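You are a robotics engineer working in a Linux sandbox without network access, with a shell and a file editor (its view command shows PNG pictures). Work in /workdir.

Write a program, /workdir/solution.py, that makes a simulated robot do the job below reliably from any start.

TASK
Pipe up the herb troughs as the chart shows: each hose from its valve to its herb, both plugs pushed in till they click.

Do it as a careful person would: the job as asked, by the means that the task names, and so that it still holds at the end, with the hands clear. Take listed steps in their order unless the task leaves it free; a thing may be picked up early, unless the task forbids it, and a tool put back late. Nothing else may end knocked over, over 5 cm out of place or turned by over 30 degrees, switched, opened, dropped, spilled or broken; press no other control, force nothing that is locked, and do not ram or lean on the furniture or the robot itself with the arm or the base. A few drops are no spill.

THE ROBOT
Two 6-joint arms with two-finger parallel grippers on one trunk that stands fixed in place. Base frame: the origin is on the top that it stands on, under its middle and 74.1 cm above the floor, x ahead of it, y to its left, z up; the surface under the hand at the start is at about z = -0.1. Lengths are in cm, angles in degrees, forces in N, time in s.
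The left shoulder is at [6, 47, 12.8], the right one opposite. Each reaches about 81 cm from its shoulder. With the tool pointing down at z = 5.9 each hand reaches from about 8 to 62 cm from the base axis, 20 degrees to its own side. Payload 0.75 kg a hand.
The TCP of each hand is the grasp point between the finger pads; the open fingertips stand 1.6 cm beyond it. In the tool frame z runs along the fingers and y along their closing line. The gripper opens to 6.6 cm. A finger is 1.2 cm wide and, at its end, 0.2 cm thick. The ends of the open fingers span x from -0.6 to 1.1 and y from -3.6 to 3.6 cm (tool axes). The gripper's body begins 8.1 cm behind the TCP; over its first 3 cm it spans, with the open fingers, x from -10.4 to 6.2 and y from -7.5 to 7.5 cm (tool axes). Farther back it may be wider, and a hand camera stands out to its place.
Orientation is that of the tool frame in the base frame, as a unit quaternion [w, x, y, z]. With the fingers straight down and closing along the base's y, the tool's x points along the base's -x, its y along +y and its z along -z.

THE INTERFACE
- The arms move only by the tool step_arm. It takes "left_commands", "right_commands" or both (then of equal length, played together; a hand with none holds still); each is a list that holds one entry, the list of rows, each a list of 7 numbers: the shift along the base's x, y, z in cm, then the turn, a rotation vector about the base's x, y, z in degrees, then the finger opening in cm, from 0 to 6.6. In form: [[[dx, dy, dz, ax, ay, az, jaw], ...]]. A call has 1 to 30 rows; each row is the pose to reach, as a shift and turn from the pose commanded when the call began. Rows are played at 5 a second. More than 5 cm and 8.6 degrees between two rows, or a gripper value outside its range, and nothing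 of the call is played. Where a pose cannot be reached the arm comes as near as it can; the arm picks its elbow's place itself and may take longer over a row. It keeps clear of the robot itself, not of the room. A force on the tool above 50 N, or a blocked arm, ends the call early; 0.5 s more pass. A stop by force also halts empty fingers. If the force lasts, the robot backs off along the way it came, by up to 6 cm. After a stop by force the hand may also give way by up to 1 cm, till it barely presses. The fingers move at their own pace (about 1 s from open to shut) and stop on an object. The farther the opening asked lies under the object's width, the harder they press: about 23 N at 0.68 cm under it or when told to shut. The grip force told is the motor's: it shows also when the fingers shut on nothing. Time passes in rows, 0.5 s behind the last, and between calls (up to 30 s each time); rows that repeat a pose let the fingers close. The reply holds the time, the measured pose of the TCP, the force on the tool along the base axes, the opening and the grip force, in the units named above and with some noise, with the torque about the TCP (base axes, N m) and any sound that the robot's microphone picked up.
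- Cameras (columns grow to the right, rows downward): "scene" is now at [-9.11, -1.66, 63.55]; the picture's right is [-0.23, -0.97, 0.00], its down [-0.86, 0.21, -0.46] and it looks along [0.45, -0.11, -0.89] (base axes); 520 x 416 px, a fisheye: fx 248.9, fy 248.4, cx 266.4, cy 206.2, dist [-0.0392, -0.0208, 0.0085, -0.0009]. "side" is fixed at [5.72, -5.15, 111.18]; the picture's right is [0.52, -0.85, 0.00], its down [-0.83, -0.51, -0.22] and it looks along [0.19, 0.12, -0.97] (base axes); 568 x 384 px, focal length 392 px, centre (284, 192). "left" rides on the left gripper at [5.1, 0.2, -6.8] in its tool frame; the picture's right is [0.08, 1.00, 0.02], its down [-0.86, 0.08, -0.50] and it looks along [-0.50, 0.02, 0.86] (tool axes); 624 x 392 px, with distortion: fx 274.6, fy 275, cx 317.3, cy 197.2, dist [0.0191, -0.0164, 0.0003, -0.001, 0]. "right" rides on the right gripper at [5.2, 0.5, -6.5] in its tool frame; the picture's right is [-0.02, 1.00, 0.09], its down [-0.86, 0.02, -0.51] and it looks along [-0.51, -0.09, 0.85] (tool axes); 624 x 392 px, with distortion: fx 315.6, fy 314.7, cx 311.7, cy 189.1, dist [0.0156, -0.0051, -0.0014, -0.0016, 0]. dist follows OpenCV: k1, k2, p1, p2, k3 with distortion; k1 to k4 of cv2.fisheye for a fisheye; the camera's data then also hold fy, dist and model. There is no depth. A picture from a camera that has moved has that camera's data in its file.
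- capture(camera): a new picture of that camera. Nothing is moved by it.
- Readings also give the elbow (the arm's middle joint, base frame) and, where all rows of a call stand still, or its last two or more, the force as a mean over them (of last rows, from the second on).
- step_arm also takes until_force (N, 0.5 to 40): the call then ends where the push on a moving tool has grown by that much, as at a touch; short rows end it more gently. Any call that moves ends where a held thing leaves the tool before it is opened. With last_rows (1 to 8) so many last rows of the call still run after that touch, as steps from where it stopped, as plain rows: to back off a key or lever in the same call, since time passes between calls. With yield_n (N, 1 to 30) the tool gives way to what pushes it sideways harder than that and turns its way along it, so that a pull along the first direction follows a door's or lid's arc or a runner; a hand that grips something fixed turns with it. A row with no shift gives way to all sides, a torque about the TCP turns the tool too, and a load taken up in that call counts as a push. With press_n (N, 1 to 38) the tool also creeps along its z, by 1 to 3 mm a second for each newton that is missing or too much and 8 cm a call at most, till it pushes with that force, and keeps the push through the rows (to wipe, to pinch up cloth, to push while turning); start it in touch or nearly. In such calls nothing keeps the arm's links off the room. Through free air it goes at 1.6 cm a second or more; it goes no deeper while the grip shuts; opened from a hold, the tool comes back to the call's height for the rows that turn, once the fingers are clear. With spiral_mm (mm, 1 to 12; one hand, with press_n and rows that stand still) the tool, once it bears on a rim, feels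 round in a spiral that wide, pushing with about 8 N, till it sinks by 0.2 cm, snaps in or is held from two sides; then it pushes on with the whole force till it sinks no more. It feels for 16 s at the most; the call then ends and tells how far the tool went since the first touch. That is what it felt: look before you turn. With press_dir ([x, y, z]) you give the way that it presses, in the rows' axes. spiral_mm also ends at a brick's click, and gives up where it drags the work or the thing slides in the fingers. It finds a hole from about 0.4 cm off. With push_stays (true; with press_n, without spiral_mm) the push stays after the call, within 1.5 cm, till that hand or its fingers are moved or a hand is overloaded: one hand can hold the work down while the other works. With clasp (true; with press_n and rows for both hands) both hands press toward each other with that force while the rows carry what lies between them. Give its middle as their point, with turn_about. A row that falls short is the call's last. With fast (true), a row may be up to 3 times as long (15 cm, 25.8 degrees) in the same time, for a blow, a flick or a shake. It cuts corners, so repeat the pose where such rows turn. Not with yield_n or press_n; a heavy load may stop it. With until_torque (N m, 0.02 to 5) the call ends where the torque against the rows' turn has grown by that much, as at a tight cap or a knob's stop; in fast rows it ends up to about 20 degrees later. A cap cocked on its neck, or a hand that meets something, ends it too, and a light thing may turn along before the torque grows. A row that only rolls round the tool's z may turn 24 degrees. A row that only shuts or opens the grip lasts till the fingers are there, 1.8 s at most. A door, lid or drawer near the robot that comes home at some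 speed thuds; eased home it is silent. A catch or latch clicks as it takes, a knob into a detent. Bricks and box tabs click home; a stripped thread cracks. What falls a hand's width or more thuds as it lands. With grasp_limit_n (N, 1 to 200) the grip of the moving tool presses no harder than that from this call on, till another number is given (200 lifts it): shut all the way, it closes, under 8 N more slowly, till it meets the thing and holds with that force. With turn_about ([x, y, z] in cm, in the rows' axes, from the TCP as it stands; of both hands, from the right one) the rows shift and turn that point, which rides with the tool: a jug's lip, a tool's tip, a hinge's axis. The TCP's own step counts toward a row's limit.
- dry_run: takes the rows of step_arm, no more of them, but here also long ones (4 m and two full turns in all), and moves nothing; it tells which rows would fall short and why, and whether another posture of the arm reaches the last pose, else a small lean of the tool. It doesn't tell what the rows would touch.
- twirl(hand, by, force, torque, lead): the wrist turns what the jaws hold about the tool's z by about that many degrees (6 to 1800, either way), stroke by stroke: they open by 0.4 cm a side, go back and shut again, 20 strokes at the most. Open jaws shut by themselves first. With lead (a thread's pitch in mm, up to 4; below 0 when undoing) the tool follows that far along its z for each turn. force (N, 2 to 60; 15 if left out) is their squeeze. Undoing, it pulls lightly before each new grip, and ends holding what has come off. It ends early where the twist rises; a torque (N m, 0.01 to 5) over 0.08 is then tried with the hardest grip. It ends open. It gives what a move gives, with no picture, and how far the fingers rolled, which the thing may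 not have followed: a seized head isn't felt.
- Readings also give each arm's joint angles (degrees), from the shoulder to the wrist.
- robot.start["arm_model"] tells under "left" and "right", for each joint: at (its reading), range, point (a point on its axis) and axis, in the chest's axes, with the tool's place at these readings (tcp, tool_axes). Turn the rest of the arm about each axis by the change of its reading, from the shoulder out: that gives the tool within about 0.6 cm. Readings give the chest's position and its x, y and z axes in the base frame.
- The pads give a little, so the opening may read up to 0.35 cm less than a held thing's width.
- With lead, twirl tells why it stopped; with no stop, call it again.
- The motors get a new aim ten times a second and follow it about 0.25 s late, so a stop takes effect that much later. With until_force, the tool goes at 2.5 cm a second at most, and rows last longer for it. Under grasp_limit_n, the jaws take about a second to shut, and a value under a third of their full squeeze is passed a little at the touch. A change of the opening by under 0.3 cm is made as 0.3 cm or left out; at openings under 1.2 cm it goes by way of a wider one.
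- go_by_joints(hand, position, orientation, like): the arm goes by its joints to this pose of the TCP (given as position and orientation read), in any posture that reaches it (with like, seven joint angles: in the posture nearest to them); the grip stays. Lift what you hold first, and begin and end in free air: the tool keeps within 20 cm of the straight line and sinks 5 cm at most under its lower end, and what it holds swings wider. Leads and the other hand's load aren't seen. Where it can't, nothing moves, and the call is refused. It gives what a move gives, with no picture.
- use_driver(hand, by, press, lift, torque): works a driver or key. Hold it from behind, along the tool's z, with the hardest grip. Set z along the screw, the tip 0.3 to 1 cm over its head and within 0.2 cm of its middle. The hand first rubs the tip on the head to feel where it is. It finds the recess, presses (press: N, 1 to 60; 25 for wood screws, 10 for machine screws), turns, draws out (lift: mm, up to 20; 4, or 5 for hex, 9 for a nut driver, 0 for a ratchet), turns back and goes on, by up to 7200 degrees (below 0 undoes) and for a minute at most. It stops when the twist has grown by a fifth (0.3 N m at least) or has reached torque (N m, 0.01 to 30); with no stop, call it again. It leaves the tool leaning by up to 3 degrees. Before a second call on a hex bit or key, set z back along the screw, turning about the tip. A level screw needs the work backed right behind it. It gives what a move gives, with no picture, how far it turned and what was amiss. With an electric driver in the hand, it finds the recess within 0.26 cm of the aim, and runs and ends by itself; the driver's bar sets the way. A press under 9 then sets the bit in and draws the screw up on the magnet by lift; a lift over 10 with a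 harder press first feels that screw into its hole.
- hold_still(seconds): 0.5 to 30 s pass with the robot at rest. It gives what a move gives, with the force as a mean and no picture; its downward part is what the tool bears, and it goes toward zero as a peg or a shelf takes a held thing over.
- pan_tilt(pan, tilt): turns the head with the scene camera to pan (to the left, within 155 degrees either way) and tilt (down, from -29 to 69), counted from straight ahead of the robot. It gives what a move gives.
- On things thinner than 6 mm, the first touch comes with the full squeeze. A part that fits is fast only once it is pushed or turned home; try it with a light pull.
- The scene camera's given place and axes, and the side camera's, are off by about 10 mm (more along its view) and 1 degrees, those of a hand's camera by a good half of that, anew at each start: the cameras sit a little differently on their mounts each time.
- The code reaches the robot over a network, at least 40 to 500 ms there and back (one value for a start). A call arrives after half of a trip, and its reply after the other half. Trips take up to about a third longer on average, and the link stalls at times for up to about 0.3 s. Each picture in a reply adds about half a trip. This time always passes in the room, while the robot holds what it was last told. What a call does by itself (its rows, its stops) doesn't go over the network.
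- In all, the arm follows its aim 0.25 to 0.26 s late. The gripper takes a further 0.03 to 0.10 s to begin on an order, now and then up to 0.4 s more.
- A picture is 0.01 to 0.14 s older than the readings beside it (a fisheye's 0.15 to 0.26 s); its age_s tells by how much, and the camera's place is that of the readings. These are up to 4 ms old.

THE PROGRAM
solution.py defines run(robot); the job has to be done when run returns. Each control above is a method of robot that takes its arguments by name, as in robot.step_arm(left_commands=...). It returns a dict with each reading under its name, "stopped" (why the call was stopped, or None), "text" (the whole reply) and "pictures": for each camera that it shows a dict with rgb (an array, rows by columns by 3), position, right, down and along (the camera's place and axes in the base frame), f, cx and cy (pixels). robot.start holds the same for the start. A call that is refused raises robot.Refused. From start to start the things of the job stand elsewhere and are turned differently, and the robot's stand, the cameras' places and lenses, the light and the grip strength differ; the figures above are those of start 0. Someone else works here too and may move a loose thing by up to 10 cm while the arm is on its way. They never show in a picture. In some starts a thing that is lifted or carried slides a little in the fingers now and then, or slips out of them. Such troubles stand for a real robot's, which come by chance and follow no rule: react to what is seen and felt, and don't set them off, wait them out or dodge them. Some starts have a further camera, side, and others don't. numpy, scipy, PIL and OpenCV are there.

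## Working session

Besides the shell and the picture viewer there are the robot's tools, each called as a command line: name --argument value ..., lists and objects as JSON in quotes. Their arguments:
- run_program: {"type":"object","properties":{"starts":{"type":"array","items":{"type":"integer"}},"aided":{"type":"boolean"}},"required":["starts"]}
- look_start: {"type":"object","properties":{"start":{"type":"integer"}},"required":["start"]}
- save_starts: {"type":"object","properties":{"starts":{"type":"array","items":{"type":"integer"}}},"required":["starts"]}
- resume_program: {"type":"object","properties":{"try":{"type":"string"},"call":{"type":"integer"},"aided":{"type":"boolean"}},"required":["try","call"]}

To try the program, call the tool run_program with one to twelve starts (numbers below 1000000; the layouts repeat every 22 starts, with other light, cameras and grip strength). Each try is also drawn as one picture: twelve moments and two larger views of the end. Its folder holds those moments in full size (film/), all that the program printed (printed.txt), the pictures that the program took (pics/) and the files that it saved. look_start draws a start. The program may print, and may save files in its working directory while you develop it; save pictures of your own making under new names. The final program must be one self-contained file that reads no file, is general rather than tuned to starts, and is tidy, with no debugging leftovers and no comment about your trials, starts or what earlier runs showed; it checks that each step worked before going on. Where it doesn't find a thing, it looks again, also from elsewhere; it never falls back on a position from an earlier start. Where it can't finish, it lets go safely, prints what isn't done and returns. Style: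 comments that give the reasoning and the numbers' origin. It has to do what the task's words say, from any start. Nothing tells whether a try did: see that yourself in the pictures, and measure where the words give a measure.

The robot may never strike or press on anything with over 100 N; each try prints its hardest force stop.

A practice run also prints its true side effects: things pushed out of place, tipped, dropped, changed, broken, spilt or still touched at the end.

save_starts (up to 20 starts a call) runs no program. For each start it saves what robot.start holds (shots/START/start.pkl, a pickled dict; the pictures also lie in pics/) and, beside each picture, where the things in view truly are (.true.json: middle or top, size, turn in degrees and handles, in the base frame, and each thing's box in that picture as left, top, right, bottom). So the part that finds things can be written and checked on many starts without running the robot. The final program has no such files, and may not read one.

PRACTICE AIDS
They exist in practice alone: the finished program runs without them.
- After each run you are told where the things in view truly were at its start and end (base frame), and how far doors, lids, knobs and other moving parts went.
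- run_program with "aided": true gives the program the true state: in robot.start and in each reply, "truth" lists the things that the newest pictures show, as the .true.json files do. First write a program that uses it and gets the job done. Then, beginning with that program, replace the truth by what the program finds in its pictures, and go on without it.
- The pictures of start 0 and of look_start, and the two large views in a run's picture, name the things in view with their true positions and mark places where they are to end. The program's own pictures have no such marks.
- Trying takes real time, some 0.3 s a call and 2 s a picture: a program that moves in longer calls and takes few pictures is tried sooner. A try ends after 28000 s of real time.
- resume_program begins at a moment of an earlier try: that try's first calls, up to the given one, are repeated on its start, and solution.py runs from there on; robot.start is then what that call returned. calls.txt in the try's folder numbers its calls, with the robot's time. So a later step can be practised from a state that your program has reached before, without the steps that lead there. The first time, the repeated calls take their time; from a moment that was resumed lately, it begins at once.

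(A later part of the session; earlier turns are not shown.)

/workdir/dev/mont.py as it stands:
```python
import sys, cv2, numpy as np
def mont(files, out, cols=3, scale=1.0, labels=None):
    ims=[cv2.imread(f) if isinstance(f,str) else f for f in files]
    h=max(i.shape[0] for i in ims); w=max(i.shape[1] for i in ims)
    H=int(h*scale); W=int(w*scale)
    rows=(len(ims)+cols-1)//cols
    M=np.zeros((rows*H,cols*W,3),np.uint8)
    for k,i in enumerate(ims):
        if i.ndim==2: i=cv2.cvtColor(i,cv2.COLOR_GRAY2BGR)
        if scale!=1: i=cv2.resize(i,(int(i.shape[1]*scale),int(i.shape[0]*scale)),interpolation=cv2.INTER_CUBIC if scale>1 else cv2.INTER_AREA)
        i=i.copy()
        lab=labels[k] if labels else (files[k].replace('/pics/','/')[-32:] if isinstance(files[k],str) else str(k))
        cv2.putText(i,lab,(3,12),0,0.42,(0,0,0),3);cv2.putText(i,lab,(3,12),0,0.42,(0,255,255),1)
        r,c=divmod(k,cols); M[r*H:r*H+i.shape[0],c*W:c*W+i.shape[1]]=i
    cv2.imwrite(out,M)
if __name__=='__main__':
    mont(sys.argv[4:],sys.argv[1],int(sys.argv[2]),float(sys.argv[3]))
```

```bash
cd /workdir; ls runs/004_start1 runs/004_start1/*/ | tr '\n' ' '; grep -v "^{'name'" runs/004_start1/printed.txt | cut -c1-600 | head -90; cat runs/004_start1/calls.txt | head -8 | cut -c1-200
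```

```text
runs/004_start1: calls.txt film film.png pics printed.txt solution.py  runs/004_start1/film/: 00_0s.png 01_5s.png 02_5s.png 03_7s.png 04_7s.png 05_13s.png 06_13s.png 07_20s.png 08_20s.png 09_25s.png 10_25s.png 11_26s.png  runs/004_start1/pics/: 000_left.json 000_left.png 000_right.json 000_right.png 000_scene.json 000_scene.png 000_side.json 000_side.png 005_scene.json 005_scene.png 007_left.json 007_left.png 009_left.json 009_left.png 012_left.json 012_left.png 014_left.json 014_left.png 016_left.json 016_left.png 020_right.json 020_right.png 022_right.json 022_right.png 025_right.json 025_right.png 026_side.json 026_side.png dict_keys(['stopped', 'text', 'time', 'left_position', 'left_orientation', 'left_contact_force', 'left_moment', 'left_opening', 'left_gripper_force', 'left_joint angles', 'left_elbow', 'right_position', 'right_orientation', 'right_contact_force', 'right_moment', 'right_opening', 'right_gripper_force', 'right_joint angles', 'right_elbow', 'chest position', 'chest axes', 'head pan, tilt', 'truth', 'pictures', 'arm_model'])
['Refused', 'start']
left t 2.0 cmd [25. 38. 25.] err [-0.1  -0.33  0.46] [-0.5  0.5 -0.4] F [ 4.2 -4.4  7.1] op 6.59 0.1 None [] None
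time: 2.0
left_position: [24.9, 37.67, 25.46]
left_orientation: [0.169, 0.003, 0.986, -0.005]
left_contact_force: [4.2, -4.4, 7.1]
left_moment: [0.06, 0.2, 0.03]
left_opening: 6.59
left_gripper_force: 0.1
left_joint angles: [36.7, -39.3, 0.0, 120.7, -11.1, 82.6, 36.1]
left_elbow: [-5.5, 55.6, 39.8]
right_position: [28.74, -4.63, 27.89]
right_orientation: [-0.004, 0.0, 1.0, -0.007]
right_contact_force: [-2.5, -5.2, -5.3]
right_moment: [0.25, -0.1, 0.03]
right_opening: 6.59
right_gripper_force: 0.1
right_joint angles: [61.8, 33.5, 0.0, 30.1, 0.0, 117.3, 61.7]
right_elbow: [16.2, -28.0, 34.51]
left joints allow a turn about the tool's z of: [210.0, -140.0]
chest position: [-0.01, -0.01, 12.8]
chest axes: [[1.0, 0.0, 0.0], [0.0, 1.0, 0.0], [0.0, 0.0, 1.0]]
head pan, tilt: [-10.1, 68.8]
dict_keys(['stopped', 'text', 'time', 'left_position', 'left_orientation', 'left_contact_force', 'left_moment', 'left_opening', 'left_gripper_force', 'left_joint angles', 'left_elbow', 'right_position', 'right_orientation', 'right_contact_force', 'right_moment', 'right_opening', 'right_gripper_force', 'right_joint angles', 'right_elbow', "left joints allow a turn about the tool's z of", 'chest position', 'chest axes', 'head pan, tilt', 'truth', 'pictures'])
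right t 5.0 cmd [ 25. -38.  25.] err [-0.17 -0.01  0.7 ] [0.5 0.4 0.3] F [3.6 4.6 6. ] op 6.59 0.0 None [] None
time: 6.4
left_position: [24.89, 37.83, 25.45]
left_orientation: [0.17, 0.003, 0.985, -0.005]
left_contact_force: [4.1, -4.9, 5.6]
left_moment: [0.07, 0.2, 0.07]
left_opening: 6.59
left_gripper_force: 0.0
left_joint angles: [36.4, -39.5, 0.0, 120.9, -11.1, 82.5, 35.9]
left_elbow: [-5.7, 55.61, 39.7]
right_position: [24.84, -38.13, 25.66]
right_orientation: [0.17, -0.001, 0.985, 0.004]
right_contact_force: [4.7, 6.0, 5.1]
right_moment: [-0.26, 0.23, -0.1]
right_opening: 6.59
right_gripper_force: 0.1
right_joint angles: [35.6, -39.9, 0.0, 120.6, -10.9, 83.1, 35.2]
right_elbow: [-5.9, -55.5, 39.62]
chest position: [-0.01, -0.01, 12.8]
chest axes: [[1.0, 0.0, 0.0], [0.0, 1.0, 0.0], [0.0, 0.0, 1.0]]
head pan, tilt: [0.0, 50.0] []
taken dict_keys(['stopped', 'text', 'taken', 'truth', 'pictures'])
left t 8.6 cmd [32. 27. 12.] err [-0.32  0.24  0.63] [-0.5 -0.1  0. ] F [-0.6  1.6  3. ] op 6.59 0.1 None [] None
[{'name': 'short herb trough', 'centre': [45.3, 28.5, 5.9], 'size': [17.1, 9.4, 12.5], 'yaw': -86.0, 'tilt': 0, 'foot_top_z': [-0.3, 12.1]}]
left t 10.1 cmd [37. 25.  5.] err [-0.73  0.39  0.24] [ 0.2 -0.2 -0.6] F [-6.7  6.1  1.4] op 6.59 0.2 None [] None
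[{'name': 'short herb trough', 'centre': [45.3, 28.5, 5.9], 'size': [17.1, 9.4, 12.5], 'yaw': -86.0, 'tilt': 0, 'foot_top_z': [-0.3, 12.1]}]
left t 12.7 cmd [36.  2. 12.] err [-0.1   0.62 -0.3 ] [-0.  -0.1  0.1] F [-6.4 14.6 -2.1] op 6.59 0.0 None [] None
[{'name': 'valve block', 'centre': [57.3, 8.3, 4.3], 'size': [20.3, 9.4, 9.3], 'yaw': -86.0, 'tilt': 0, 'foot_top_z': [-0.3, 9.0]}]
left t 14.3 cmd [43.  2.  6.] err [-0.64  0.48 -0.23] [ 0.2  0.1 -0.1] F [-8.7 13.8  0.6] op 6.59 0.0 None [] None
[{'name': 'valve block', 'centre': [57.3, 8.3, 4.3], 'size': [20.3, 9.4, 9.3], 'yaw': -86.0, 'tilt': 0, 'foot_top_z': [-0.3, 9.0]}]
left t 16.0 cmd [38.  2.  8.] err [-0.11  0.29 -2.06] [ 1.9  1.1 -0.5] F [  5.2 -13.6  -5. ] op 6.59 0.0 None [] None
[{'name': 'valve block', 'centre': [57.3, 8.3, 4.3], 'size': [20.3, 9.4, 9.3], 'yaw': -86.0, 'tilt': 0, 'foot_top_z': [-0.3, 9.0]}]
left t 19.7 cmd [25. 38. 25.] err [-0.12 -0.16 -0.19] [ 0.3  0.5 -0.5] F [ 1.6 -1.8 -6.1] op 6.59 0.1 None [] None
right t 21.7 cmd [ 32. -24.  12.] err [-0.5  -0.61  0.73] [0.4 0.2 0.1] F [-4.6 -6.9  0.2] op 6.59 0.1 None [] None
[{'name': 'long herb trough', 'centre': [53.1, -19.6, 6.1], 'size': [23.7, 9.4, 13.0], 'yaw': -72.0, 'tilt': 0, 'foot_top_z': [-0.3, 12.6]}]
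right t 23.4 cmd [ 42. -22.   6.] err [-0.72 -0.45  0.75] [0.4 0.2 0.4] F [-7.8 -6.   1.2] op 6.59 0.1 None [] None
[{'name': 'long herb trough', 'centre': [53.1, -19.6, 6.1], 'size': [23.7, 9.4, 13.0], 'yaw': -72.0, 'tilt': 0, 'foot_top_z': [-0.3, 12.6]}]
right t 25.1 cmd [ 36.5 -21.    6. ] err [-0.13 -0.64 -0.28] [-0.2  1.2  0.1] F [ 8.4  6.9 -3. ] op 6.59 0.0 None [] None
[{'name': 'long herb trough', 'centre': [53.1, -19.6, 6.1], 'size': [23.7, 9.4, 13.0], 'yaw': -72.0, 'tilt': 0, 'foot_top_z': [-0.3, 12.6]}]
{'stopped': None, 'text': 'right hand would fall short: row 2 (row 2: joint 2 at its end (1 is at the shoulder); short by 45.2 cm and 0.0 degrees; no clear posture reaches the last pose from here)', 'right hand would fall short': 'row 2 (row 2: joint 2 at its end (1 is at the shoulder); short by 45.2 cm and 0.0 degrees; no clear posture reaches the last pose from here)', 'truth': [{'name': 'drip hose with red plugs', 'centre': [28.0, 37.4, 0.0], 'corners': [[37.5, 40.1, 0.4], [33.5, 46.6, 0.4], [20.8, 36.8, -0.1], [25.8, 30.8, -0.1]], 'top_z': 0.4}, {'name': 'red hose plug', 'centre': [38.8, 4
1 2.0 s step_arm
2 5.0 s step_arm
3 6.4 s pan_tilt
4 6.5 s capture
5 8.6 s step_arm
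6 8.8 s capture
7 10.1 s step_arm
8 10.2 s capture
```

```bash
cd /workdir; python3 dev/mont.py view/a.png 3 1.0 runs/004_start1/pics/{005_scene,007_left,009_left,012_left,014_left,016_left,020_right,022_right,025_right}.png
```

```text
(no output)
```

View /workdir/view/a.png

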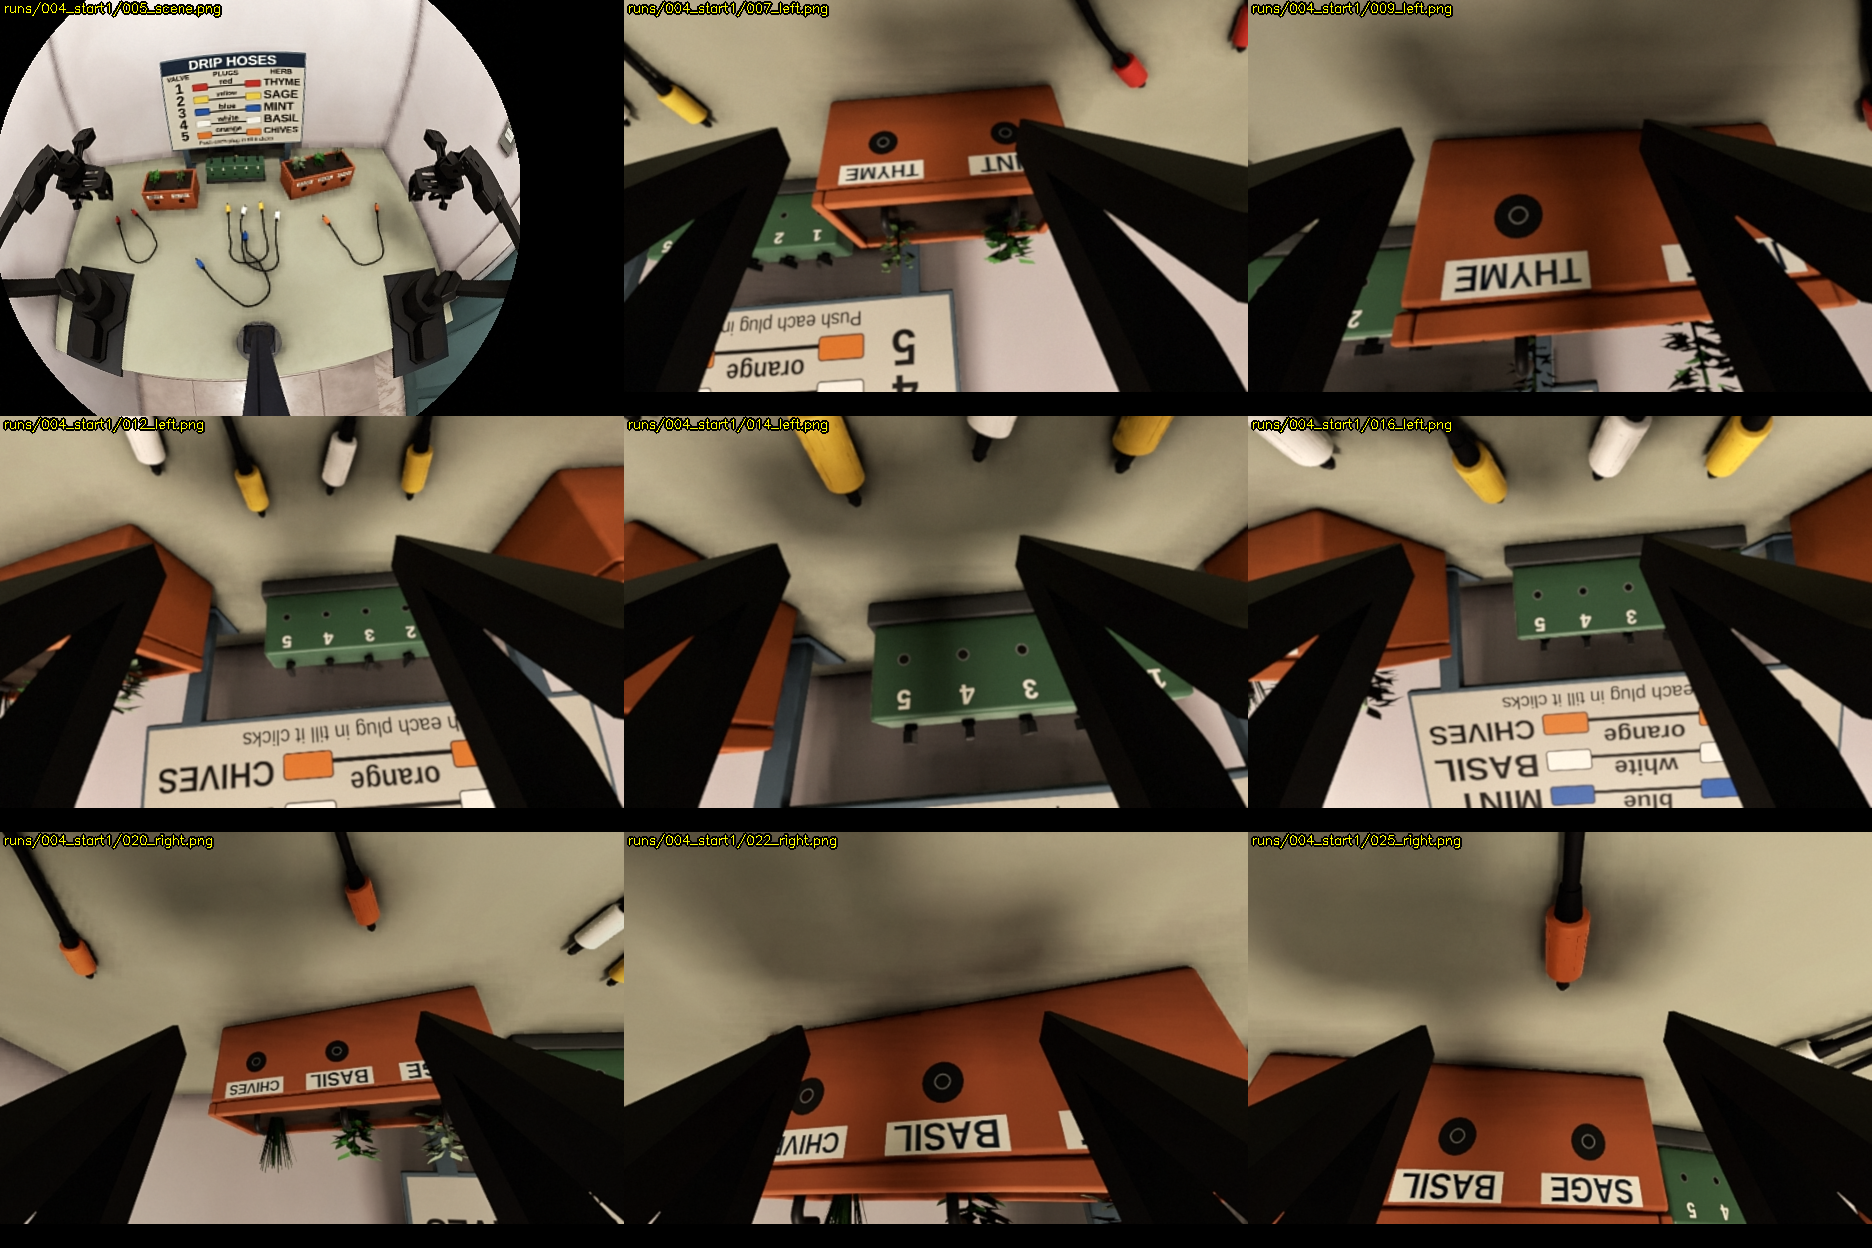

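View /workdir/runs/004_start1/film.png

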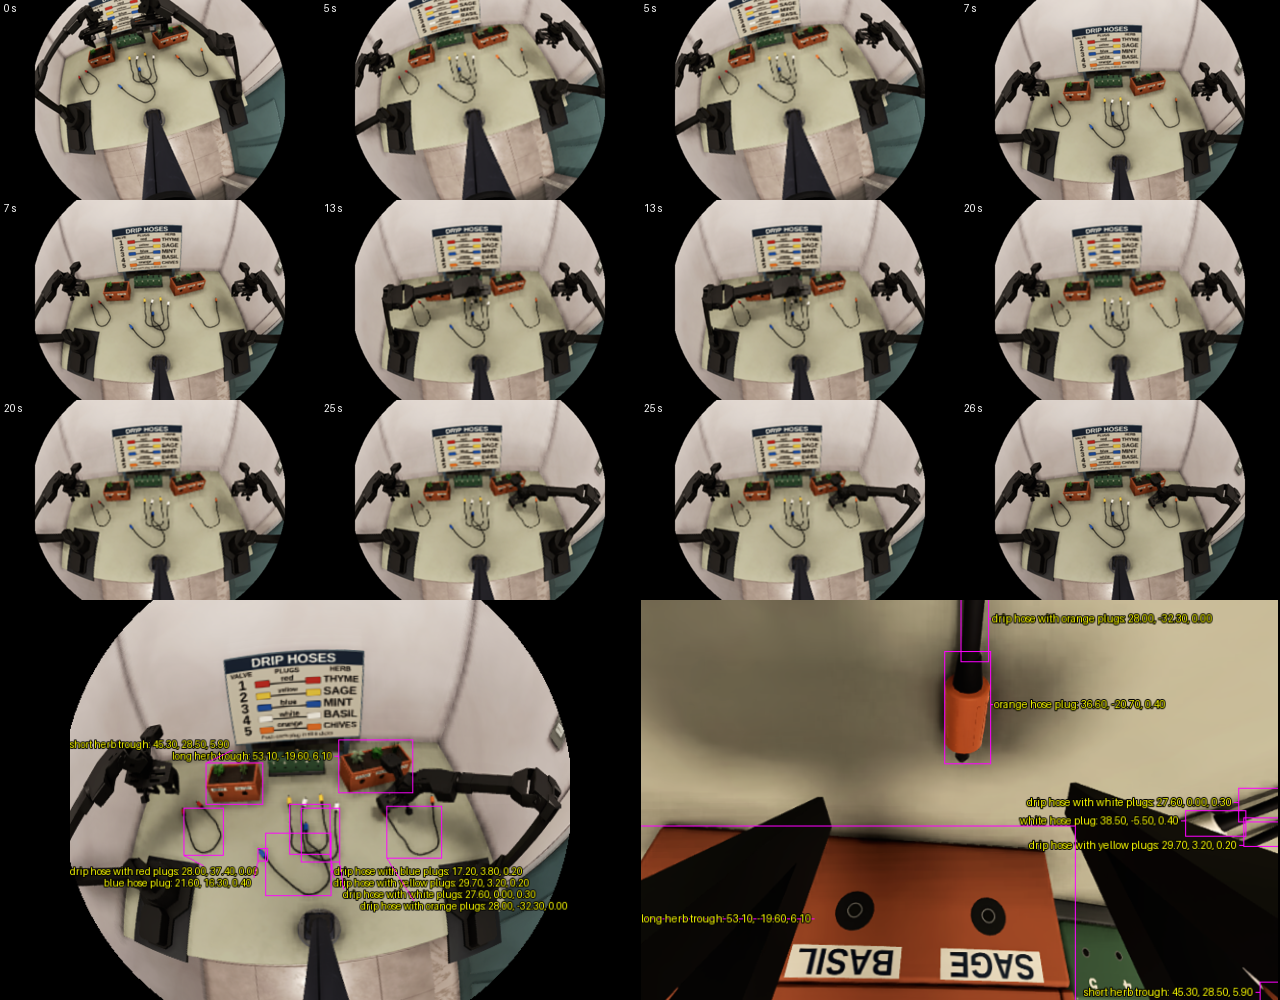

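```bash
cd /workdir; cat > dev/crop.py <<'EOF'
import sys,cv2,numpy as np
sys.path.insert(0,'dev')
from mont import mont
def crop(f,x,y,r,size=420,gam=1.0):
    i=cv2.imread(f); i=cv2.copyMakeBorder(i,r,r,r,r,0)[y:y+2*r,x:x+2*r]
    i=(255*(i/255.)**gam).astype(np.uint8)
    return cv2.resize(i,(size,size),interpolation=cv2.INTER_CUBIC)
EOF
python3 -c "
import sys; sys.path.insert(0,'dev')
from crop import *
P='runs/004_start1/pics/'
mont([crop(P+'009_left.png',270,215,35,gam=.5),crop(P+'014_left.png',339,238,20,gam=.6),crop(P+'014_left.png',215,50,50,gam=.5),crop(P+'020_right.png',590,100,40,gam=.5),crop('shots/0/pics/000_right.png',327,100,35,gam=.6),crop('shots/0/pics/000_left.png',372,32,30,gam=.6),crop(P+'005_scene.png',235,130,90),crop(P+'005_scene.png',250,230,60)],'view/a.png',4)
"
```

```text
(no output)
```

View /workdir/view/a.png

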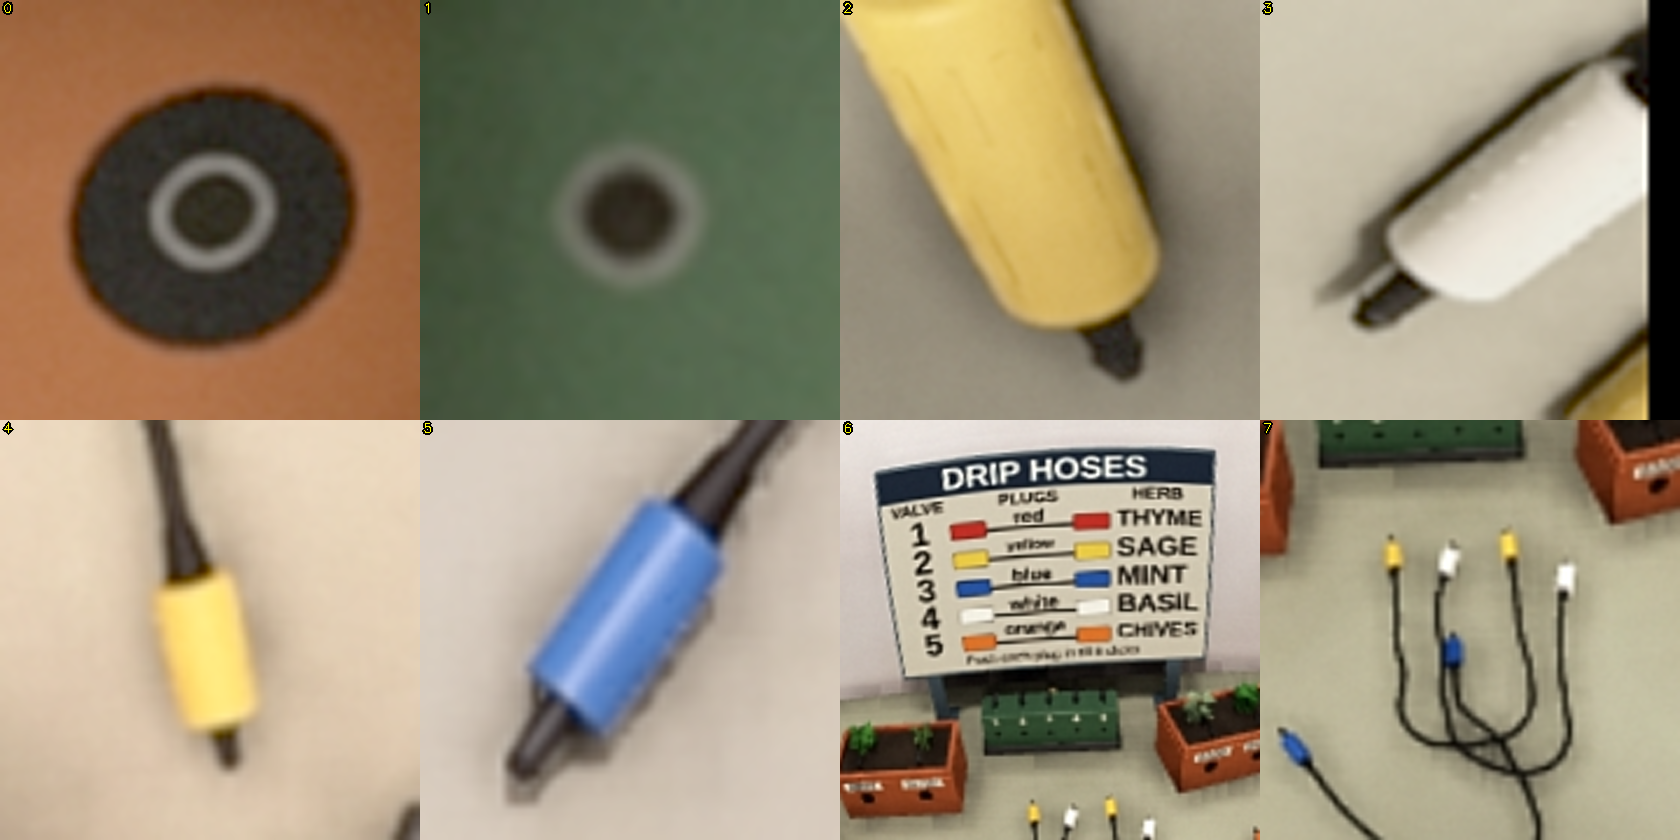

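```bash
cd /workdir; cat > dev/base1.py <<'EOF'
import numpy as np, cv2, time, pickle
from scipy.spatial.transform import Rotation as Rot
np.set_printoptions(suppress=True,linewidth=200,precision=2)
def Rq(q): return Rot.from_quat([q[1],q[2],q[3],q[0]]).as_matrix()
def rv(v): return cv2.Rodrigues(np.radians(np.array(v,float)))[0]
def vr(R): return np.degrees(Rot.from_matrix(R).as_rotvec())
DOWN=np.diag([-1.,1,-1])
def tool(yaw,tilt,roll=0): return rv([0,0,yaw])@rv([roll,0,0])@rv([0,-tilt,0])@DOWN
IDX=[0,1,3,4,5,6]
class Kin:
    def __init__(s,start,n):
        m=start['arm_model'][n]; c=np.array(start['chest position'])
        s.at=np.array(m['at'])[IDX]; s.rng=np.array(m['range'])[IDX]; s.pt=np.array(m['point'])[IDX]+c
        a=np.array(m['axis'])[IDX]; s.ax=a/np.linalg.norm(a,axis=1)[:,None]
        s.p0=np.array(m['tcp'])+c; u,_,v=np.linalg.svd(np.array(m['tool_axes']).T); s.R0=u@v
    def fk(s,q,jac=False):
        R=np.eye(3); t=np.zeros(3); A=[];P=[]
        for k in range(6):
            A.append(R@s.ax[k]); P.append(R@s.pt[k]+t)
            Q=rv(s.ax[k]*(q[k]-s.at[k])); t=t+R@(s.pt[k]-Q@s.pt[k]); R=R@Q
        p=R@s.p0+t; R=R@s.R0
        if not jac: return p,R
        A=np.array(A); J=np.vstack([np.cross(A,p-np.array(P)).T*np.pi/180,A.T])
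        return p,R,J
    def ik(s,p,R,q):
        q=np.array(q,float)
        for i in range(40):
            a,B,J=s.fk(q,True); e=np.r_[p-a,vr(R@B.T)]
            if abs(e).max()<1e-4: break
            d=np.linalg.solve(J.T@J+1e-5*np.eye(6),J.T@e); q+=d*min(1,20/abs(d).max())
        return q
LOG=[]
class Arm:
    def __init__(s,robot,name):
        s.r=robot; s.n=name; s.k=Kin(robot.start,name); s.upd(robot.start); s.cp=s.p.copy(); s.cR=s.R.copy(); s.jaw=min(6.6,s.op)
    def upd(s,o):
        s.o=o; s.p=np.array(o[s.n+'_position']); s.R=Rq(o[s.n+'_orientation']); s.F=np.array(o[s.n+'_contact_force']); s.op=o[s.n+'_opening']
        s.M=np.array(o[s.n+'_moment']); s.q=np.array(o[s.n+'_joint angles'])[IDX]
    def rows(s,p,R,jaw,step=3.,astep=7.,hold=0):
        d=np.array(p)-s.cp; a=vr(R@s.cR.T)
        n=int(max(1,np.ceil(np.linalg.norm(d)/step),np.ceil(np.linalg.norm(a)/astep)))
        return [[*map(float,d*min(i,n)/n),*map(float,a*min(i,n)/n),float(jaw)] for i in range(1,n+1+hold)]
    def go(s,p=None,R=None,jaw=None,step=3.,astep=7.,hold=0,tag='',**kw):
        p=s.cp if p is None else np.array(p,float); R=s.cR if R is None else R
        if jaw is not None: s.jaw=jaw
        o=s.r.step_arm(**{s.n+'_commands':[s.rows(p,R,s.jaw,step,astep,hold)]},**kw)
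        s.cp=p.copy(); s.cR=R.copy(); s.upd(o)
        LOG.append(dict(kind='go',n=s.n,tag=tag,cp=s.cp,cR=s.cR,o=o))
        extra={k:v for k,v in o.items() if not k.startswith(('left','right','chest','head','text','truth','pictures','time')) and v}
        if tag!='quiet': print(tag,s.n,'t',o['time'],'p',s.p,'err',(s.p-p).round(2),vr(s.R@R.T).round(1),'F',s.F,'op',s.op,o[s.n+'_gripper_force'],extra)
        return o
    def cap(s,cam=None,tag=''):
        o=s.r.capture(camera=cam or s.n); LOG.append(dict(kind='cap',n=cam or s.n,tag=tag,o=o,last=s.o)); return o
def save(robot):
    pickle.dump(dict(start=dict(robot.start),log=LOG),open('log.pkl','wb'))
    print(' '*3000)
EOF
cat dev/base1.py > solution.py; cat >> solution.py <<'EOF'
def run(robot):
    L=Arm(robot,'left'); R=Arm(robot,'right')
    L.go(hold=3)
    R.go([25,-38,25],tool(0,20))
    for A,P in ((L,[36,8,10]),(R,[36,-24,10])):
        A.go(P,tool(0,15)); A.go(hold=2); A.go(hold=5)
        q0=A.k.ik(A.cp,A.cR,A.q)
        for d in [.3,.6,.9,1.2,1.5,2,3,2.7,2.4,2.1,1.8,1.5,1.2,.9,.6,.3,0,-1,-2,-1.9,-1.8,-1.5,-1.2,-.9,-.6,-.5,-.4,-.3,-.2,-.1,0,0.05,0.1,0.15,0.2]:
            A.go(*A.k.fk(q0+d*np.array([1,1,-1,1,1,1])),hold=2,tag='id')
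        A.go(hold=20,tag='id')
        A.go([25,38*np.sign(P[1]),25],tool(0,20))
    save(robot)
EOF
```

```text
(no output)
```

run_program --starts '[1,3]' --aided true

```text
start 1: the program ran to its end; ended at 118 s after 82 calls; force stops 0; side effects: none; picture: runs/005_start1/film.png
truly, at the start (base frame, cm): drip hose with red plugs middle [28.0, 37.4, 0.0]; red hose plug middle [35.2, 47.6, 0.4], turned -59.0 degrees; red hose plug middle [38.8, 41.8, 0.4], turned -36.0 degrees; drip hose with blue plugs middle [17.2, 3.8, 0.2]; blue hose plug middle [21.6, 16.3, 0.4], turned -50.0 degrees; blue hose plug middle [30.7, 4.0, 0.6], turned -85.0 degrees; drip hose with yellow plugs middle [29.7, 3.2, 0.2]; yellow hose plug middle [40.8, 9.7, 0.4], turned -83.0 degrees; yellow hose plug middle [42.0, -0.6, 0.4], turned -84.0 degrees; drip hose with white plugs middle [27.6, 0.0, 0.3]; white hose plug middle [40.1, 4.8, 0.4], turned -102.0 degrees; white hose plug middle [38.5, -5.5, 0.4], turned -99.0 degrees; drip hose with orange plugs middle [28.0, -32.3, 0.0]; orange hose plug middle [36.6, -20.7, 0.4], turned -65.0 degrees; orange hose plug middle [41.5, -40.0, 0.4], turned -101.0 degrees; short herb trough middle [45.3, 28.5, 5.9], turned -86.0 degrees
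truly, at the end (base frame, cm): drip hose with red plugs middle [28.0, 37.4, 0.0]; red hose plug middle [35.2, 47.6, 0.4], turned -59.0 degrees; red hose plug middle [38.8, 41.8, 0.4], turned -36.0 degrees; drip hose with blue plugs middle [17.2, 3.8, 0.2]; blue hose plug middle [21.6, 16.3, 0.4], turned -50.0 degrees; blue hose plug middle [30.7, 4.0, 0.6], turned -85.0 degrees; drip hose with yellow plugs middle [29.7, 3.2, 0.2]; yellow hose plug middle [40.8, 9.7, 0.4], turned -83.0 degrees; yellow hose plug middle [42.0, -0.6, 0.4], turned -84.0 degrees; drip hose with white plugs middle [27.6, 0.0, 0.3]; white hose plug middle [40.1, 4.8, 0.4], turned -102.0 degrees; white hose plug middle [38.5, -5.5, 0.4], turned -99.0 degrees; drip hose with orange plugs middle [28.0, -32.3, 0.0]; orange hose plug middle [36.6, -20.7, 0.4], turned -65.0 degrees; orange hose plug middle [41.5, -40.0, 0.4], turned -101.0 degrees; short herb trough middle [45.3, 28.5, 5.9], turned -86.0 degrees

start 3: the program ran to its end; ended at 128 s after 82 calls; force stops 0; side effects: none; picture: runs/005_start3/film.png
truly, at the start (base frame, cm): drip hose with red plugs middle [25.9, 34.1, 0.1]; red hose plug middle [38.1, 33.8, 0.4], turned -116.0 degrees; red hose plug middle [36.2, 28.7, 0.4], turned -91.0 degrees; drip hose with blue plugs middle [21.4, -1.7, 0.1]; blue hose plug middle [30.2, 7.6, 0.4], turned -67.0 degrees; blue hose plug middle [34.3, -1.9, 0.4], turned -67.0 degrees; drip hose with yellow plugs middle [29.8, 2.5, 0.4]; yellow hose plug middle [41.9, 7.6, 0.4], turned -97.0 degrees; yellow hose plug middle [40.6, -2.8, 0.4], turned -97.0 degrees; drip hose with white plugs middle [25.3, -18.5, 0.1]; white hose plug middle [36.3, -12.2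, 0.4], turned -84.0 degrees; white hose plug middle [37.4, -20.9, 0.4], turned -76.0 degrees; drip hose with orange plugs middle [29.0, -39.1, 0.1]; orange hose plug middle [39.0, -32.2, 0.4], turned -76.0 degrees; orange hose plug middle [41.2, -38.3, 0.4], turned -64.0 degrees; short herb trough middle [46.8, 27.3, 6.0], turned -104.0 degrees
truly, at the end (base frame, cm): drip hose with red plugs middle [25.9, 34.1, 0.1]; red hose plug middle [38.1, 33.8, 0.4], turned -116.0 degrees; red hose plug middle [36.2, 28.7, 0.4], turned -91.0 degrees; drip hose with blue plugs middle [21.4, -1.7, 0.1]; blue hose plug middle [30.2, 7.6, 0.4], turned -67.0 degrees; blue hose plug middle [34.3, -1.9, 0.4], turned -67.0 degrees; drip hose with yellow plugs middle [29.8, 2.5, 0.4]; yellow hose plug middle [41.9, 7.6, 0.4], turned -97.0 degrees; yellow hose plug middle [40.6, -2.8, 0.4], turned -97.0 degrees; drip hose with white plugs middle [25.3, -18.5, 0.1]; white hose plug middle [36.3, -12.2, 0.4], turned -84.0 degrees; white hose plug middle [37.4, -20.9, 0.4], turned -76.0 degrees; drip hose with orange plugs middle [29.0, -39.1, 0.1]; orange hose plug middle [39.0, -32.2, 0.4], turned -76.0 degrees; orange hose plug middle [41.2, -38.3, 0.4], turned -64.0 degrees; short herb trough middle [46.8, 27.3, 6.0], turned -104.0 degrees
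```

```bash
cd /workdir; ls runs/005_start1; cat > dev/an1.py <<'EOF'
import sys; sys.path.insert(0,'dev')
from base1 import *
D=pickle.load(open(sys.argv[1],'rb'))
for e in D['log']:
    n=e['n']
    if n!=sys.argv[2]: continue
    k=Kin(D['start'],n); o=e['o']; q=np.array(o[n+'_joint angles'])[IDX]
    p,R,J=k.fk(q,True); qc=k.ik(e['cp'],e['cR'],q)
    tau=J[:3].T@np.array(o[n+'_contact_force'])*180/np.pi/100+J[3:].T@np.array(o[n+'_moment'])
    print(q,'cmd-q',(qc-q).round(1),'tau',tau.round(1),'fk',np.linalg.norm(p-o[n+'_position']).round(2))
EOF
python3 dev/an1.py runs/005_start1/log.pkl left
```

```text
calls.txt
film
film.png
log.pkl
pics
printed.txt
solution.py
[ 49.7   5.2  72.9  -0.1 102.8  49.6] cmd-q [-0.1 -0.1  0.1  0.1 -0.1 -0. ] tau [ 0.1 -0.3 -0.6  0.1 -0.3  0. ] fk 0.07
[ 57.5  22.7  83.7 -13.6  66.   62.3] cmd-q [-0.   0.9 -0.7 -0.2 -0.2 -0. ] tau [-0.5 -1.   0.1 -0.1  0.7  0. ] fk 0.03
[ 57.6  22.8  83.7 -13.7  65.9  62.3] cmd-q [-0.1  0.8 -0.7 -0.1 -0.1 -0. ] tau [-0.8 -0.9  0.9 -0.2  1.3 -0. ] fk 0.08
[ 57.6  22.8  83.7 -13.7  65.9  62.3] cmd-q [-0.1  0.8 -0.7 -0.1 -0.1 -0. ] tau [-0.8 -0.4  1.1 -0.1  1.2 -0. ] fk 0.08
[ 57.9  23.   83.7 -13.8  65.8  62.7] cmd-q [-0.1  0.9 -1.   0.3  0.3 -0.1] tau [-0.5  0.   1.9  0.1  1.6 -0. ] fk 0.08
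[ 58.2  23.6  83.6 -13.5  66.1  63. ] cmd-q [-0.1  0.6 -1.2  0.3  0.3 -0.1] tau [-0.7  1.6  4.5  0.1  2.5 -0. ] fk 0.08
[ 58.3  23.6  83.6 -13.2  66.1  63.1] cmd-q [ 0.1  0.9 -1.5  0.3  0.6  0.1] tau [-0.4 -0.1  2.  -0.1  1.7 -0.1] fk 0.07
[ 58.6  24.   83.1 -12.7  66.5  63.3] cmd-q [ 0.1  0.8 -1.3  0.1  0.5  0.2] tau [-0.5 -0.5  0.8 -0.3  1.  -0.1] fk 0.04
[ 59.1  24.   83.2 -12.7  66.5  63.8] cmd-q [-0.1  1.1 -1.7  0.4  0.8 -0. ] tau [-0.7  0.4  3.3  0.   2.2 -0. ] fk 0.01
[ 59.6  24.7  82.7 -12.3  67.1  64.5] cmd-q [-0.1  0.9 -1.7  0.5  0.7 -0.2] tau [-0.6  0.9  3.6  0.1  2.4 -0. ] fk 0.03
[ 60.6  25.6  82.  -11.2  68.   65.6] cmd-q [-0.1  1.  -2.   0.4  0.8 -0.3] tau [-0.8  1.5  4.6  0.1  2.6 -0. ] fk 0.03
[ 60.5  25.7  81.8 -11.1  67.7  65.2] cmd-q [-0.3  0.6 -1.5 -0.   0.8 -0.2] tau [ 0.4 -0.6 -0.1  0.2  0.4  0. ] fk 0.04
[ 60.2  25.7  81.8 -11.3  67.7  65.1] cmd-q [-0.3  0.3 -1.2 -0.1  0.5 -0.4] tau [-0.2  1.2  3.2  0.4  1.7  0.1] fk 0.05
[ 59.9  25.7  81.8 -11.9  67.7  64.8] cmd-q [-0.3  0.  -0.9  0.2  0.2 -0.4] tau [-0.2  0.3  0.6 -0.1  0.5  0. ] fk 0.04
[ 59.7  25.7  82.  -12.2  67.2  64.4] cmd-q [-0.4 -0.3 -0.8  0.2  0.4 -0.3] tau [ 1.  -1.6 -3.5  0.2 -1.8  0.1] fk 0.05
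[ 59.5  25.7  82.1 -12.5  67.   64.2] cmd-q [-0.5 -0.6 -0.6  0.2  0.3 -0.4] tau [ 0.7 -1.1 -3.4  0.  -2.   0. ] fk 0.1
[ 58.9  25.7  82.7 -12.5  66.4  63.5] cmd-q [-0.2 -0.9 -0.9 -0.1  0.6 -0. ] tau [ 0.7 -0.8 -4.2 -0.1 -2.7  0. ] fk 0.05
[ 58.6  25.7  83.  -12.9  66.1  63.5] cmd-q [-0.2 -1.2 -0.9 -0.   0.6 -0.3] tau [ 0.8  0.  -3.8  0.  -2.7  0. ] fk 0.05
[ 58.3  25.7  83.1 -13.1  66.   62.9] cmd-q [-0.2 -1.5 -0.7 -0.1  0.4 -0. ] tau [ 1.   0.3 -3.2  0.2 -2.5  0.1] fk 0.03
[ 58.1  25.1  83.8 -13.7  65.4  62.8] cmd-q [-0.3 -1.2 -1.1  0.2  0.7 -0.2] tau [ 1.1  0.7 -2.6  0.2 -2.5  0. ] fk 0.05
[ 57.7  25.   83.8 -13.7  65.5  62.5] cmd-q [-0.2 -1.4 -0.8 -0.1  0.3 -0.2] tau [ 0.7  0.6 -2.8  0.  -2.5  0. ] fk 0.03
[ 56.8  23.8  84.9 -15.   64.4  61.8] cmd-q [-0.3 -1.2 -0.9  0.2  0.4 -0.5] tau [ 0.9  0.  -4.2 -0.  -3.   0.1] fk 0.05
[ 55.7  23.   85.5 -15.8  63.7  60.6] cmd-q [-0.2 -1.4 -0.5 -0.   0.1 -0.3] tau [ 0.6 -0.2 -4.1 -0.1 -2.7  0.1] fk 0.05
[ 55.7  23.   85.5 -15.8  63.7  60.6] cmd-q [-0.1 -1.3 -0.6  0.1  0.2 -0.2] tau [ 0.4 -0.2 -4.1 -0.2 -2.8  0. ] fk 0.05
[ 55.7  23.   85.6 -15.9  63.6  60.6] cmd-q [-0.  -1.2 -0.8  0.3  0.4 -0.1] tau [ 0.9 -0.4 -4.4 -0.1 -2.9 -0. ] fk 0.05
[ 56.   23.   85.6 -15.7  63.6  60.7] cmd-q [-0.  -0.9 -1.1  0.4  0.7  0.1] tau [ 0.2 -0.2 -2.6 -0.3 -1.8 -0.1] fk 0.08
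[ 56.3  23.   85.6 -15.   63.8  60.9] cmd-q [-0.  -0.6 -1.4 -0.   0.8  0.2] tau [-0.7  1.4  0.8 -0.  -0.1  0. ] fk 0.09
[ 56.6  23.   85.6 -15.   63.9  61.3] cmd-q [-0.  -0.3 -1.7  0.3  1.   0.1] tau [-0.3  1.7  2.2  0.2  0.8  0. ] fk 0.05
[ 56.9  23.   85.3 -14.8  64.5  61.8] cmd-q [-0.   0.  -1.7  0.4  0.7 -0.1] tau [-0.5  2.1  3.3  0.1  1.4 -0.1] fk 0.04
[ 57.1  23.   85.1 -14.8  64.6  62. ] cmd-q [-0.1  0.1 -1.6  0.5  0.7 -0.2] tau [-0.7  2.   3.6  0.1  1.7 -0. ] fk 0.06
[ 57.1  23.   85.  -14.5  64.7  62. ] cmd-q [-0.   0.2 -1.6  0.3  0.7 -0.1] tau [-0.8  1.7  3.3  0.   1.7 -0. ] fk 0.05
[ 57.2  23.   85.  -14.5  64.6  62.1] cmd-q [-0.   0.3 -1.7  0.4  0.9 -0.1] tau [-0.6  1.2  2.4 -0.   1.3 -0.1] fk 0.04
[ 57.3  23.   85.  -14.5  64.6  62.2] cmd-q [-0.   0.4 -1.8  0.5  1.  -0.1] tau [-0.6  1.7  2.8  0.   1.3 -0. ] fk 0.03
[ 57.4  23.   84.5 -14.1  65.4  62.2] cmd-q [-0.   0.5 -1.4  0.2  0.3 -0. ] tau [-0.4  1.3  3.8  0.2  2.1  0. ] fk 0.05
[ 57.5  23.   84.5 -14.1  65.4  62.2] cmd-q [-0.   0.6 -1.5  0.3  0.4  0.1] tau [-0.4  1.3  2.9  0.1  1.6 -0.1] fk 0.05
[ 57.6  23.   84.5 -14.1  65.4  62.4] cmd-q [-0.1  0.7 -1.5  0.3  0.5 -0.1] tau [-0.2  0.2  1.3  0.   0.9 -0. ] fk 0.03
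[ 57.7  23.   84.5 -14.1  65.4  62.4] cmd-q [-0.1  0.7 -1.6  0.4  0.5 -0. ] tau [-0.7  1.2  3.6  0.2  2.1 -0. ] fk 0.04
[ 57.7  23.   84.5 -14.1  65.4  62.4] cmd-q [-0.1  0.8 -1.6  0.4  0.6  0. ] tau [-0.6  0.7  2.8  0.1  1.8 -0. ] fk 0.04
[ 57.7  23.   84.4 -13.8  65.4  62.5] cmd-q [-0.   0.8 -1.6  0.2  0.6 -0. ] tau [-0.2  1.5  4.3  0.3  2.4  0. ] fk 0.02
[ 57.7  23.   84.4 -13.8  65.4  62.5] cmd-q [-0.   0.8 -1.6  0.2  0.6 -0. ] tau [-0.4  1.1  4.1  0.2  2.3  0. ] fk 0.03
[ 36.5 -39.6 121.  -11.6  82.2  36.2] cmd-q [-0.1 -0.1  0.9 -0.2 -0.5  0.2] tau [ 0.7 -0.2 -2.7  0.2 -1.8  0. ] fk 0.04
```

```bash
cd /workdir; cat > dev/cam0.py <<'EOF'
import numpy as np, cv2, json
class Cam:
    def __init__(s,d):
        s.d=d; s.p=np.array(d['position'],float); R=np.array([d['right'],d['down'],d['along']],float).T
        u,_,v=np.linalg.svd(R); s.R=u@v
        s.K=np.array([[d['f'],0,d['cx']],[0,d.get('fy',d['f']),d['cy']],[0,0,1.]]); s.D=np.array(d.get('dist',[0]*5),float); s.fish=d.get('model')=='fisheye'
    def proj(s,P):
        c=(np.array(P,float).reshape(-1,3)-s.p)@s.R; z=np.zeros(3)
        if s.fish: return cv2.fisheye.projectPoints(c[None],z,z,s.K,s.D)[0].reshape(-1,2)
        return cv2.projectPoints(c,z,z,s.K,s.D)[0].reshape(-1,2)
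    def ray(s,uv):
        uv=np.array(uv,float).reshape(-1,1,2)
        n=(cv2.fisheye.undistortPoints(uv,s.K,s.D) if s.fish else cv2.undistortPoints(uv,s.K,s.D)).reshape(-1,2)
        r=np.c_[n,np.ones(len(n))]@s.R.T; return r/np.linalg.norm(r,axis=1)[:,None]
EOF
python3 - <<'EOF'
import sys; sys.path.insert(0,'/workdir/dev')
from cam0 import *; from mont import mont
P='/workdir/runs/004_start1/pics/'
pl=[[35.2, 47.6, 0.4],[38.8, 41.8, 0.4],[21.6, 16.3, 0.4],[30.7, 4.0, 0.6],[40.8, 9.7, 0.4],[42.0, -0.6, 0.4],[40.1, 4.8, 0.4],[38.5, -5.5, 0.4],[36.6, -20.7, 0.4],[41.5, -40.0, 0.4]]
bx=[([45.3, 28.5, 5.9],[17.1, 9.4, 12.5],-86),([57.3, 8.3, 4.3],[20.3, 9.4, 9.3],-86),([53.1, -19.6, 6.1],[23.7, 9.4, 13.0],-72)]
ims=[]
for n in '005_scene 007_left 012_left 014_left 020_right 025_right'.split():
    c=Cam(json.load(open(P+n+'.json'))); i=cv2.imread(P+n+'.png')
    for p in pl:
        if (p-c.p)@c.R[:,2]>.4*np.linalg.norm(p-c.p): cv2.drawMarker(i,tuple(c.proj(p)[0].round().astype(int).tolist()),(255,0,255),0,7)
    for m,s,y in bx:
        a=np.radians(y); e=np.array([[np.cos(a),np.sin(a),0],[-np.sin(a),np.cos(a),0],[0,0,1]])
        C=m+(np.array([[1,1,-1],[1,-1,-1],[-1,-1,-1],[-1,1,-1]])*s/2)@e
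        if (((C-c.p)@c.R[:,2])>.4*np.linalg.norm(C-c.p,axis=1)).all(): cv2.polylines(i,[c.proj(C).round().astype(np.int32)],True,(0,255,0))
    ims.append(i)
mont(ims,'/workdir/view/a.png',3)
EOF
```

```text
(no output)
```

View /workdir/view/a.png

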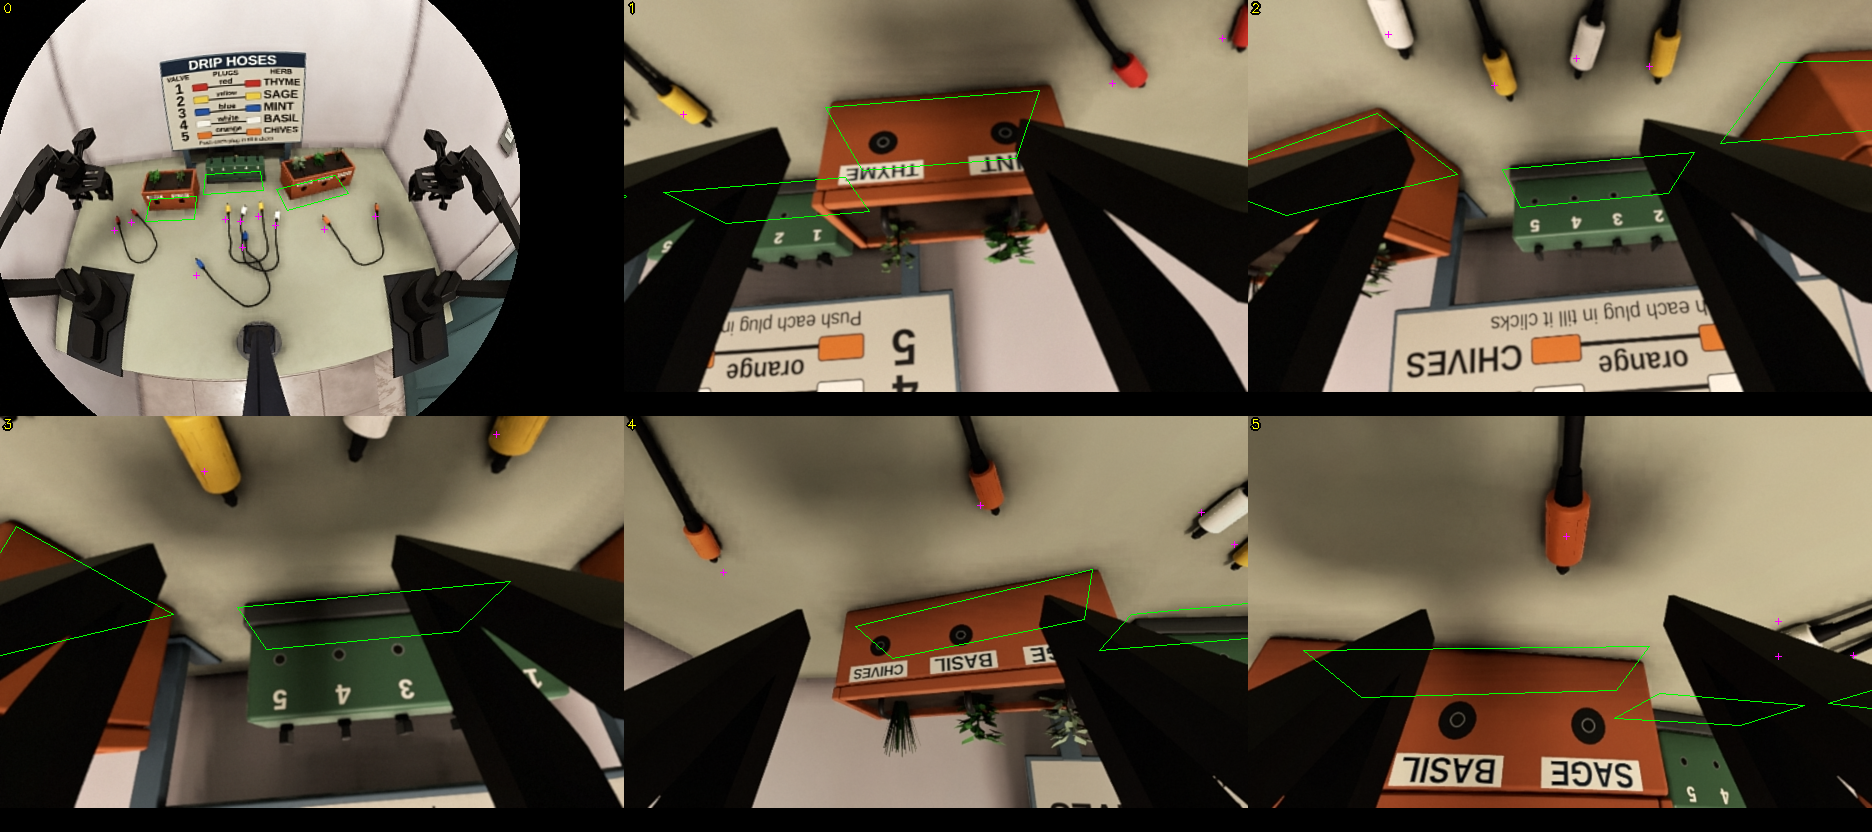

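```bash
cd /workdir; cat dev/base1.py > solution.py; cat >> solution.py <<'EOF'
def run(robot):
    L=Arm(robot,'left'); A=Arm(robot,'right')
    L.go([25,38,25],tool(0,20))
    robot.pan_tilt(pan=-20,tilt=50)
    R=tool(25,12); g=np.array([36.6,-20.7,0.4])-0.9*R[:,2]
    A.go(g+[0,0,8],R,3.0,hold=2); A.cap()
    A.go(g+[0,0,3],R,3.0,hold=2); A.go(A.cp+(g+[0,0,3]-A.p)*[1,1,0],hold=2); A.cap()
    for i in range(5): A.go(A.cp-[0,0,1. if i<2 else .5],hold=2,tag='down')
    A.cap()
    A.go(jaw=0,hold=3,tag='shut'); A.cap()
    A.go(A.cp+[0,0,6],hold=2); A.cap()
    R=tool(18,12); n=rv([0,0,18])[:,0]; s=np.array([51.1,-27.8,3.3])-0.9*R[:,2]
    for d in (10,6,4):
        A.go(s-d*n,R,hold=2); A.cap()
    A.cap('scene')
    save(robot)
EOF
```

```text
(no output)
```

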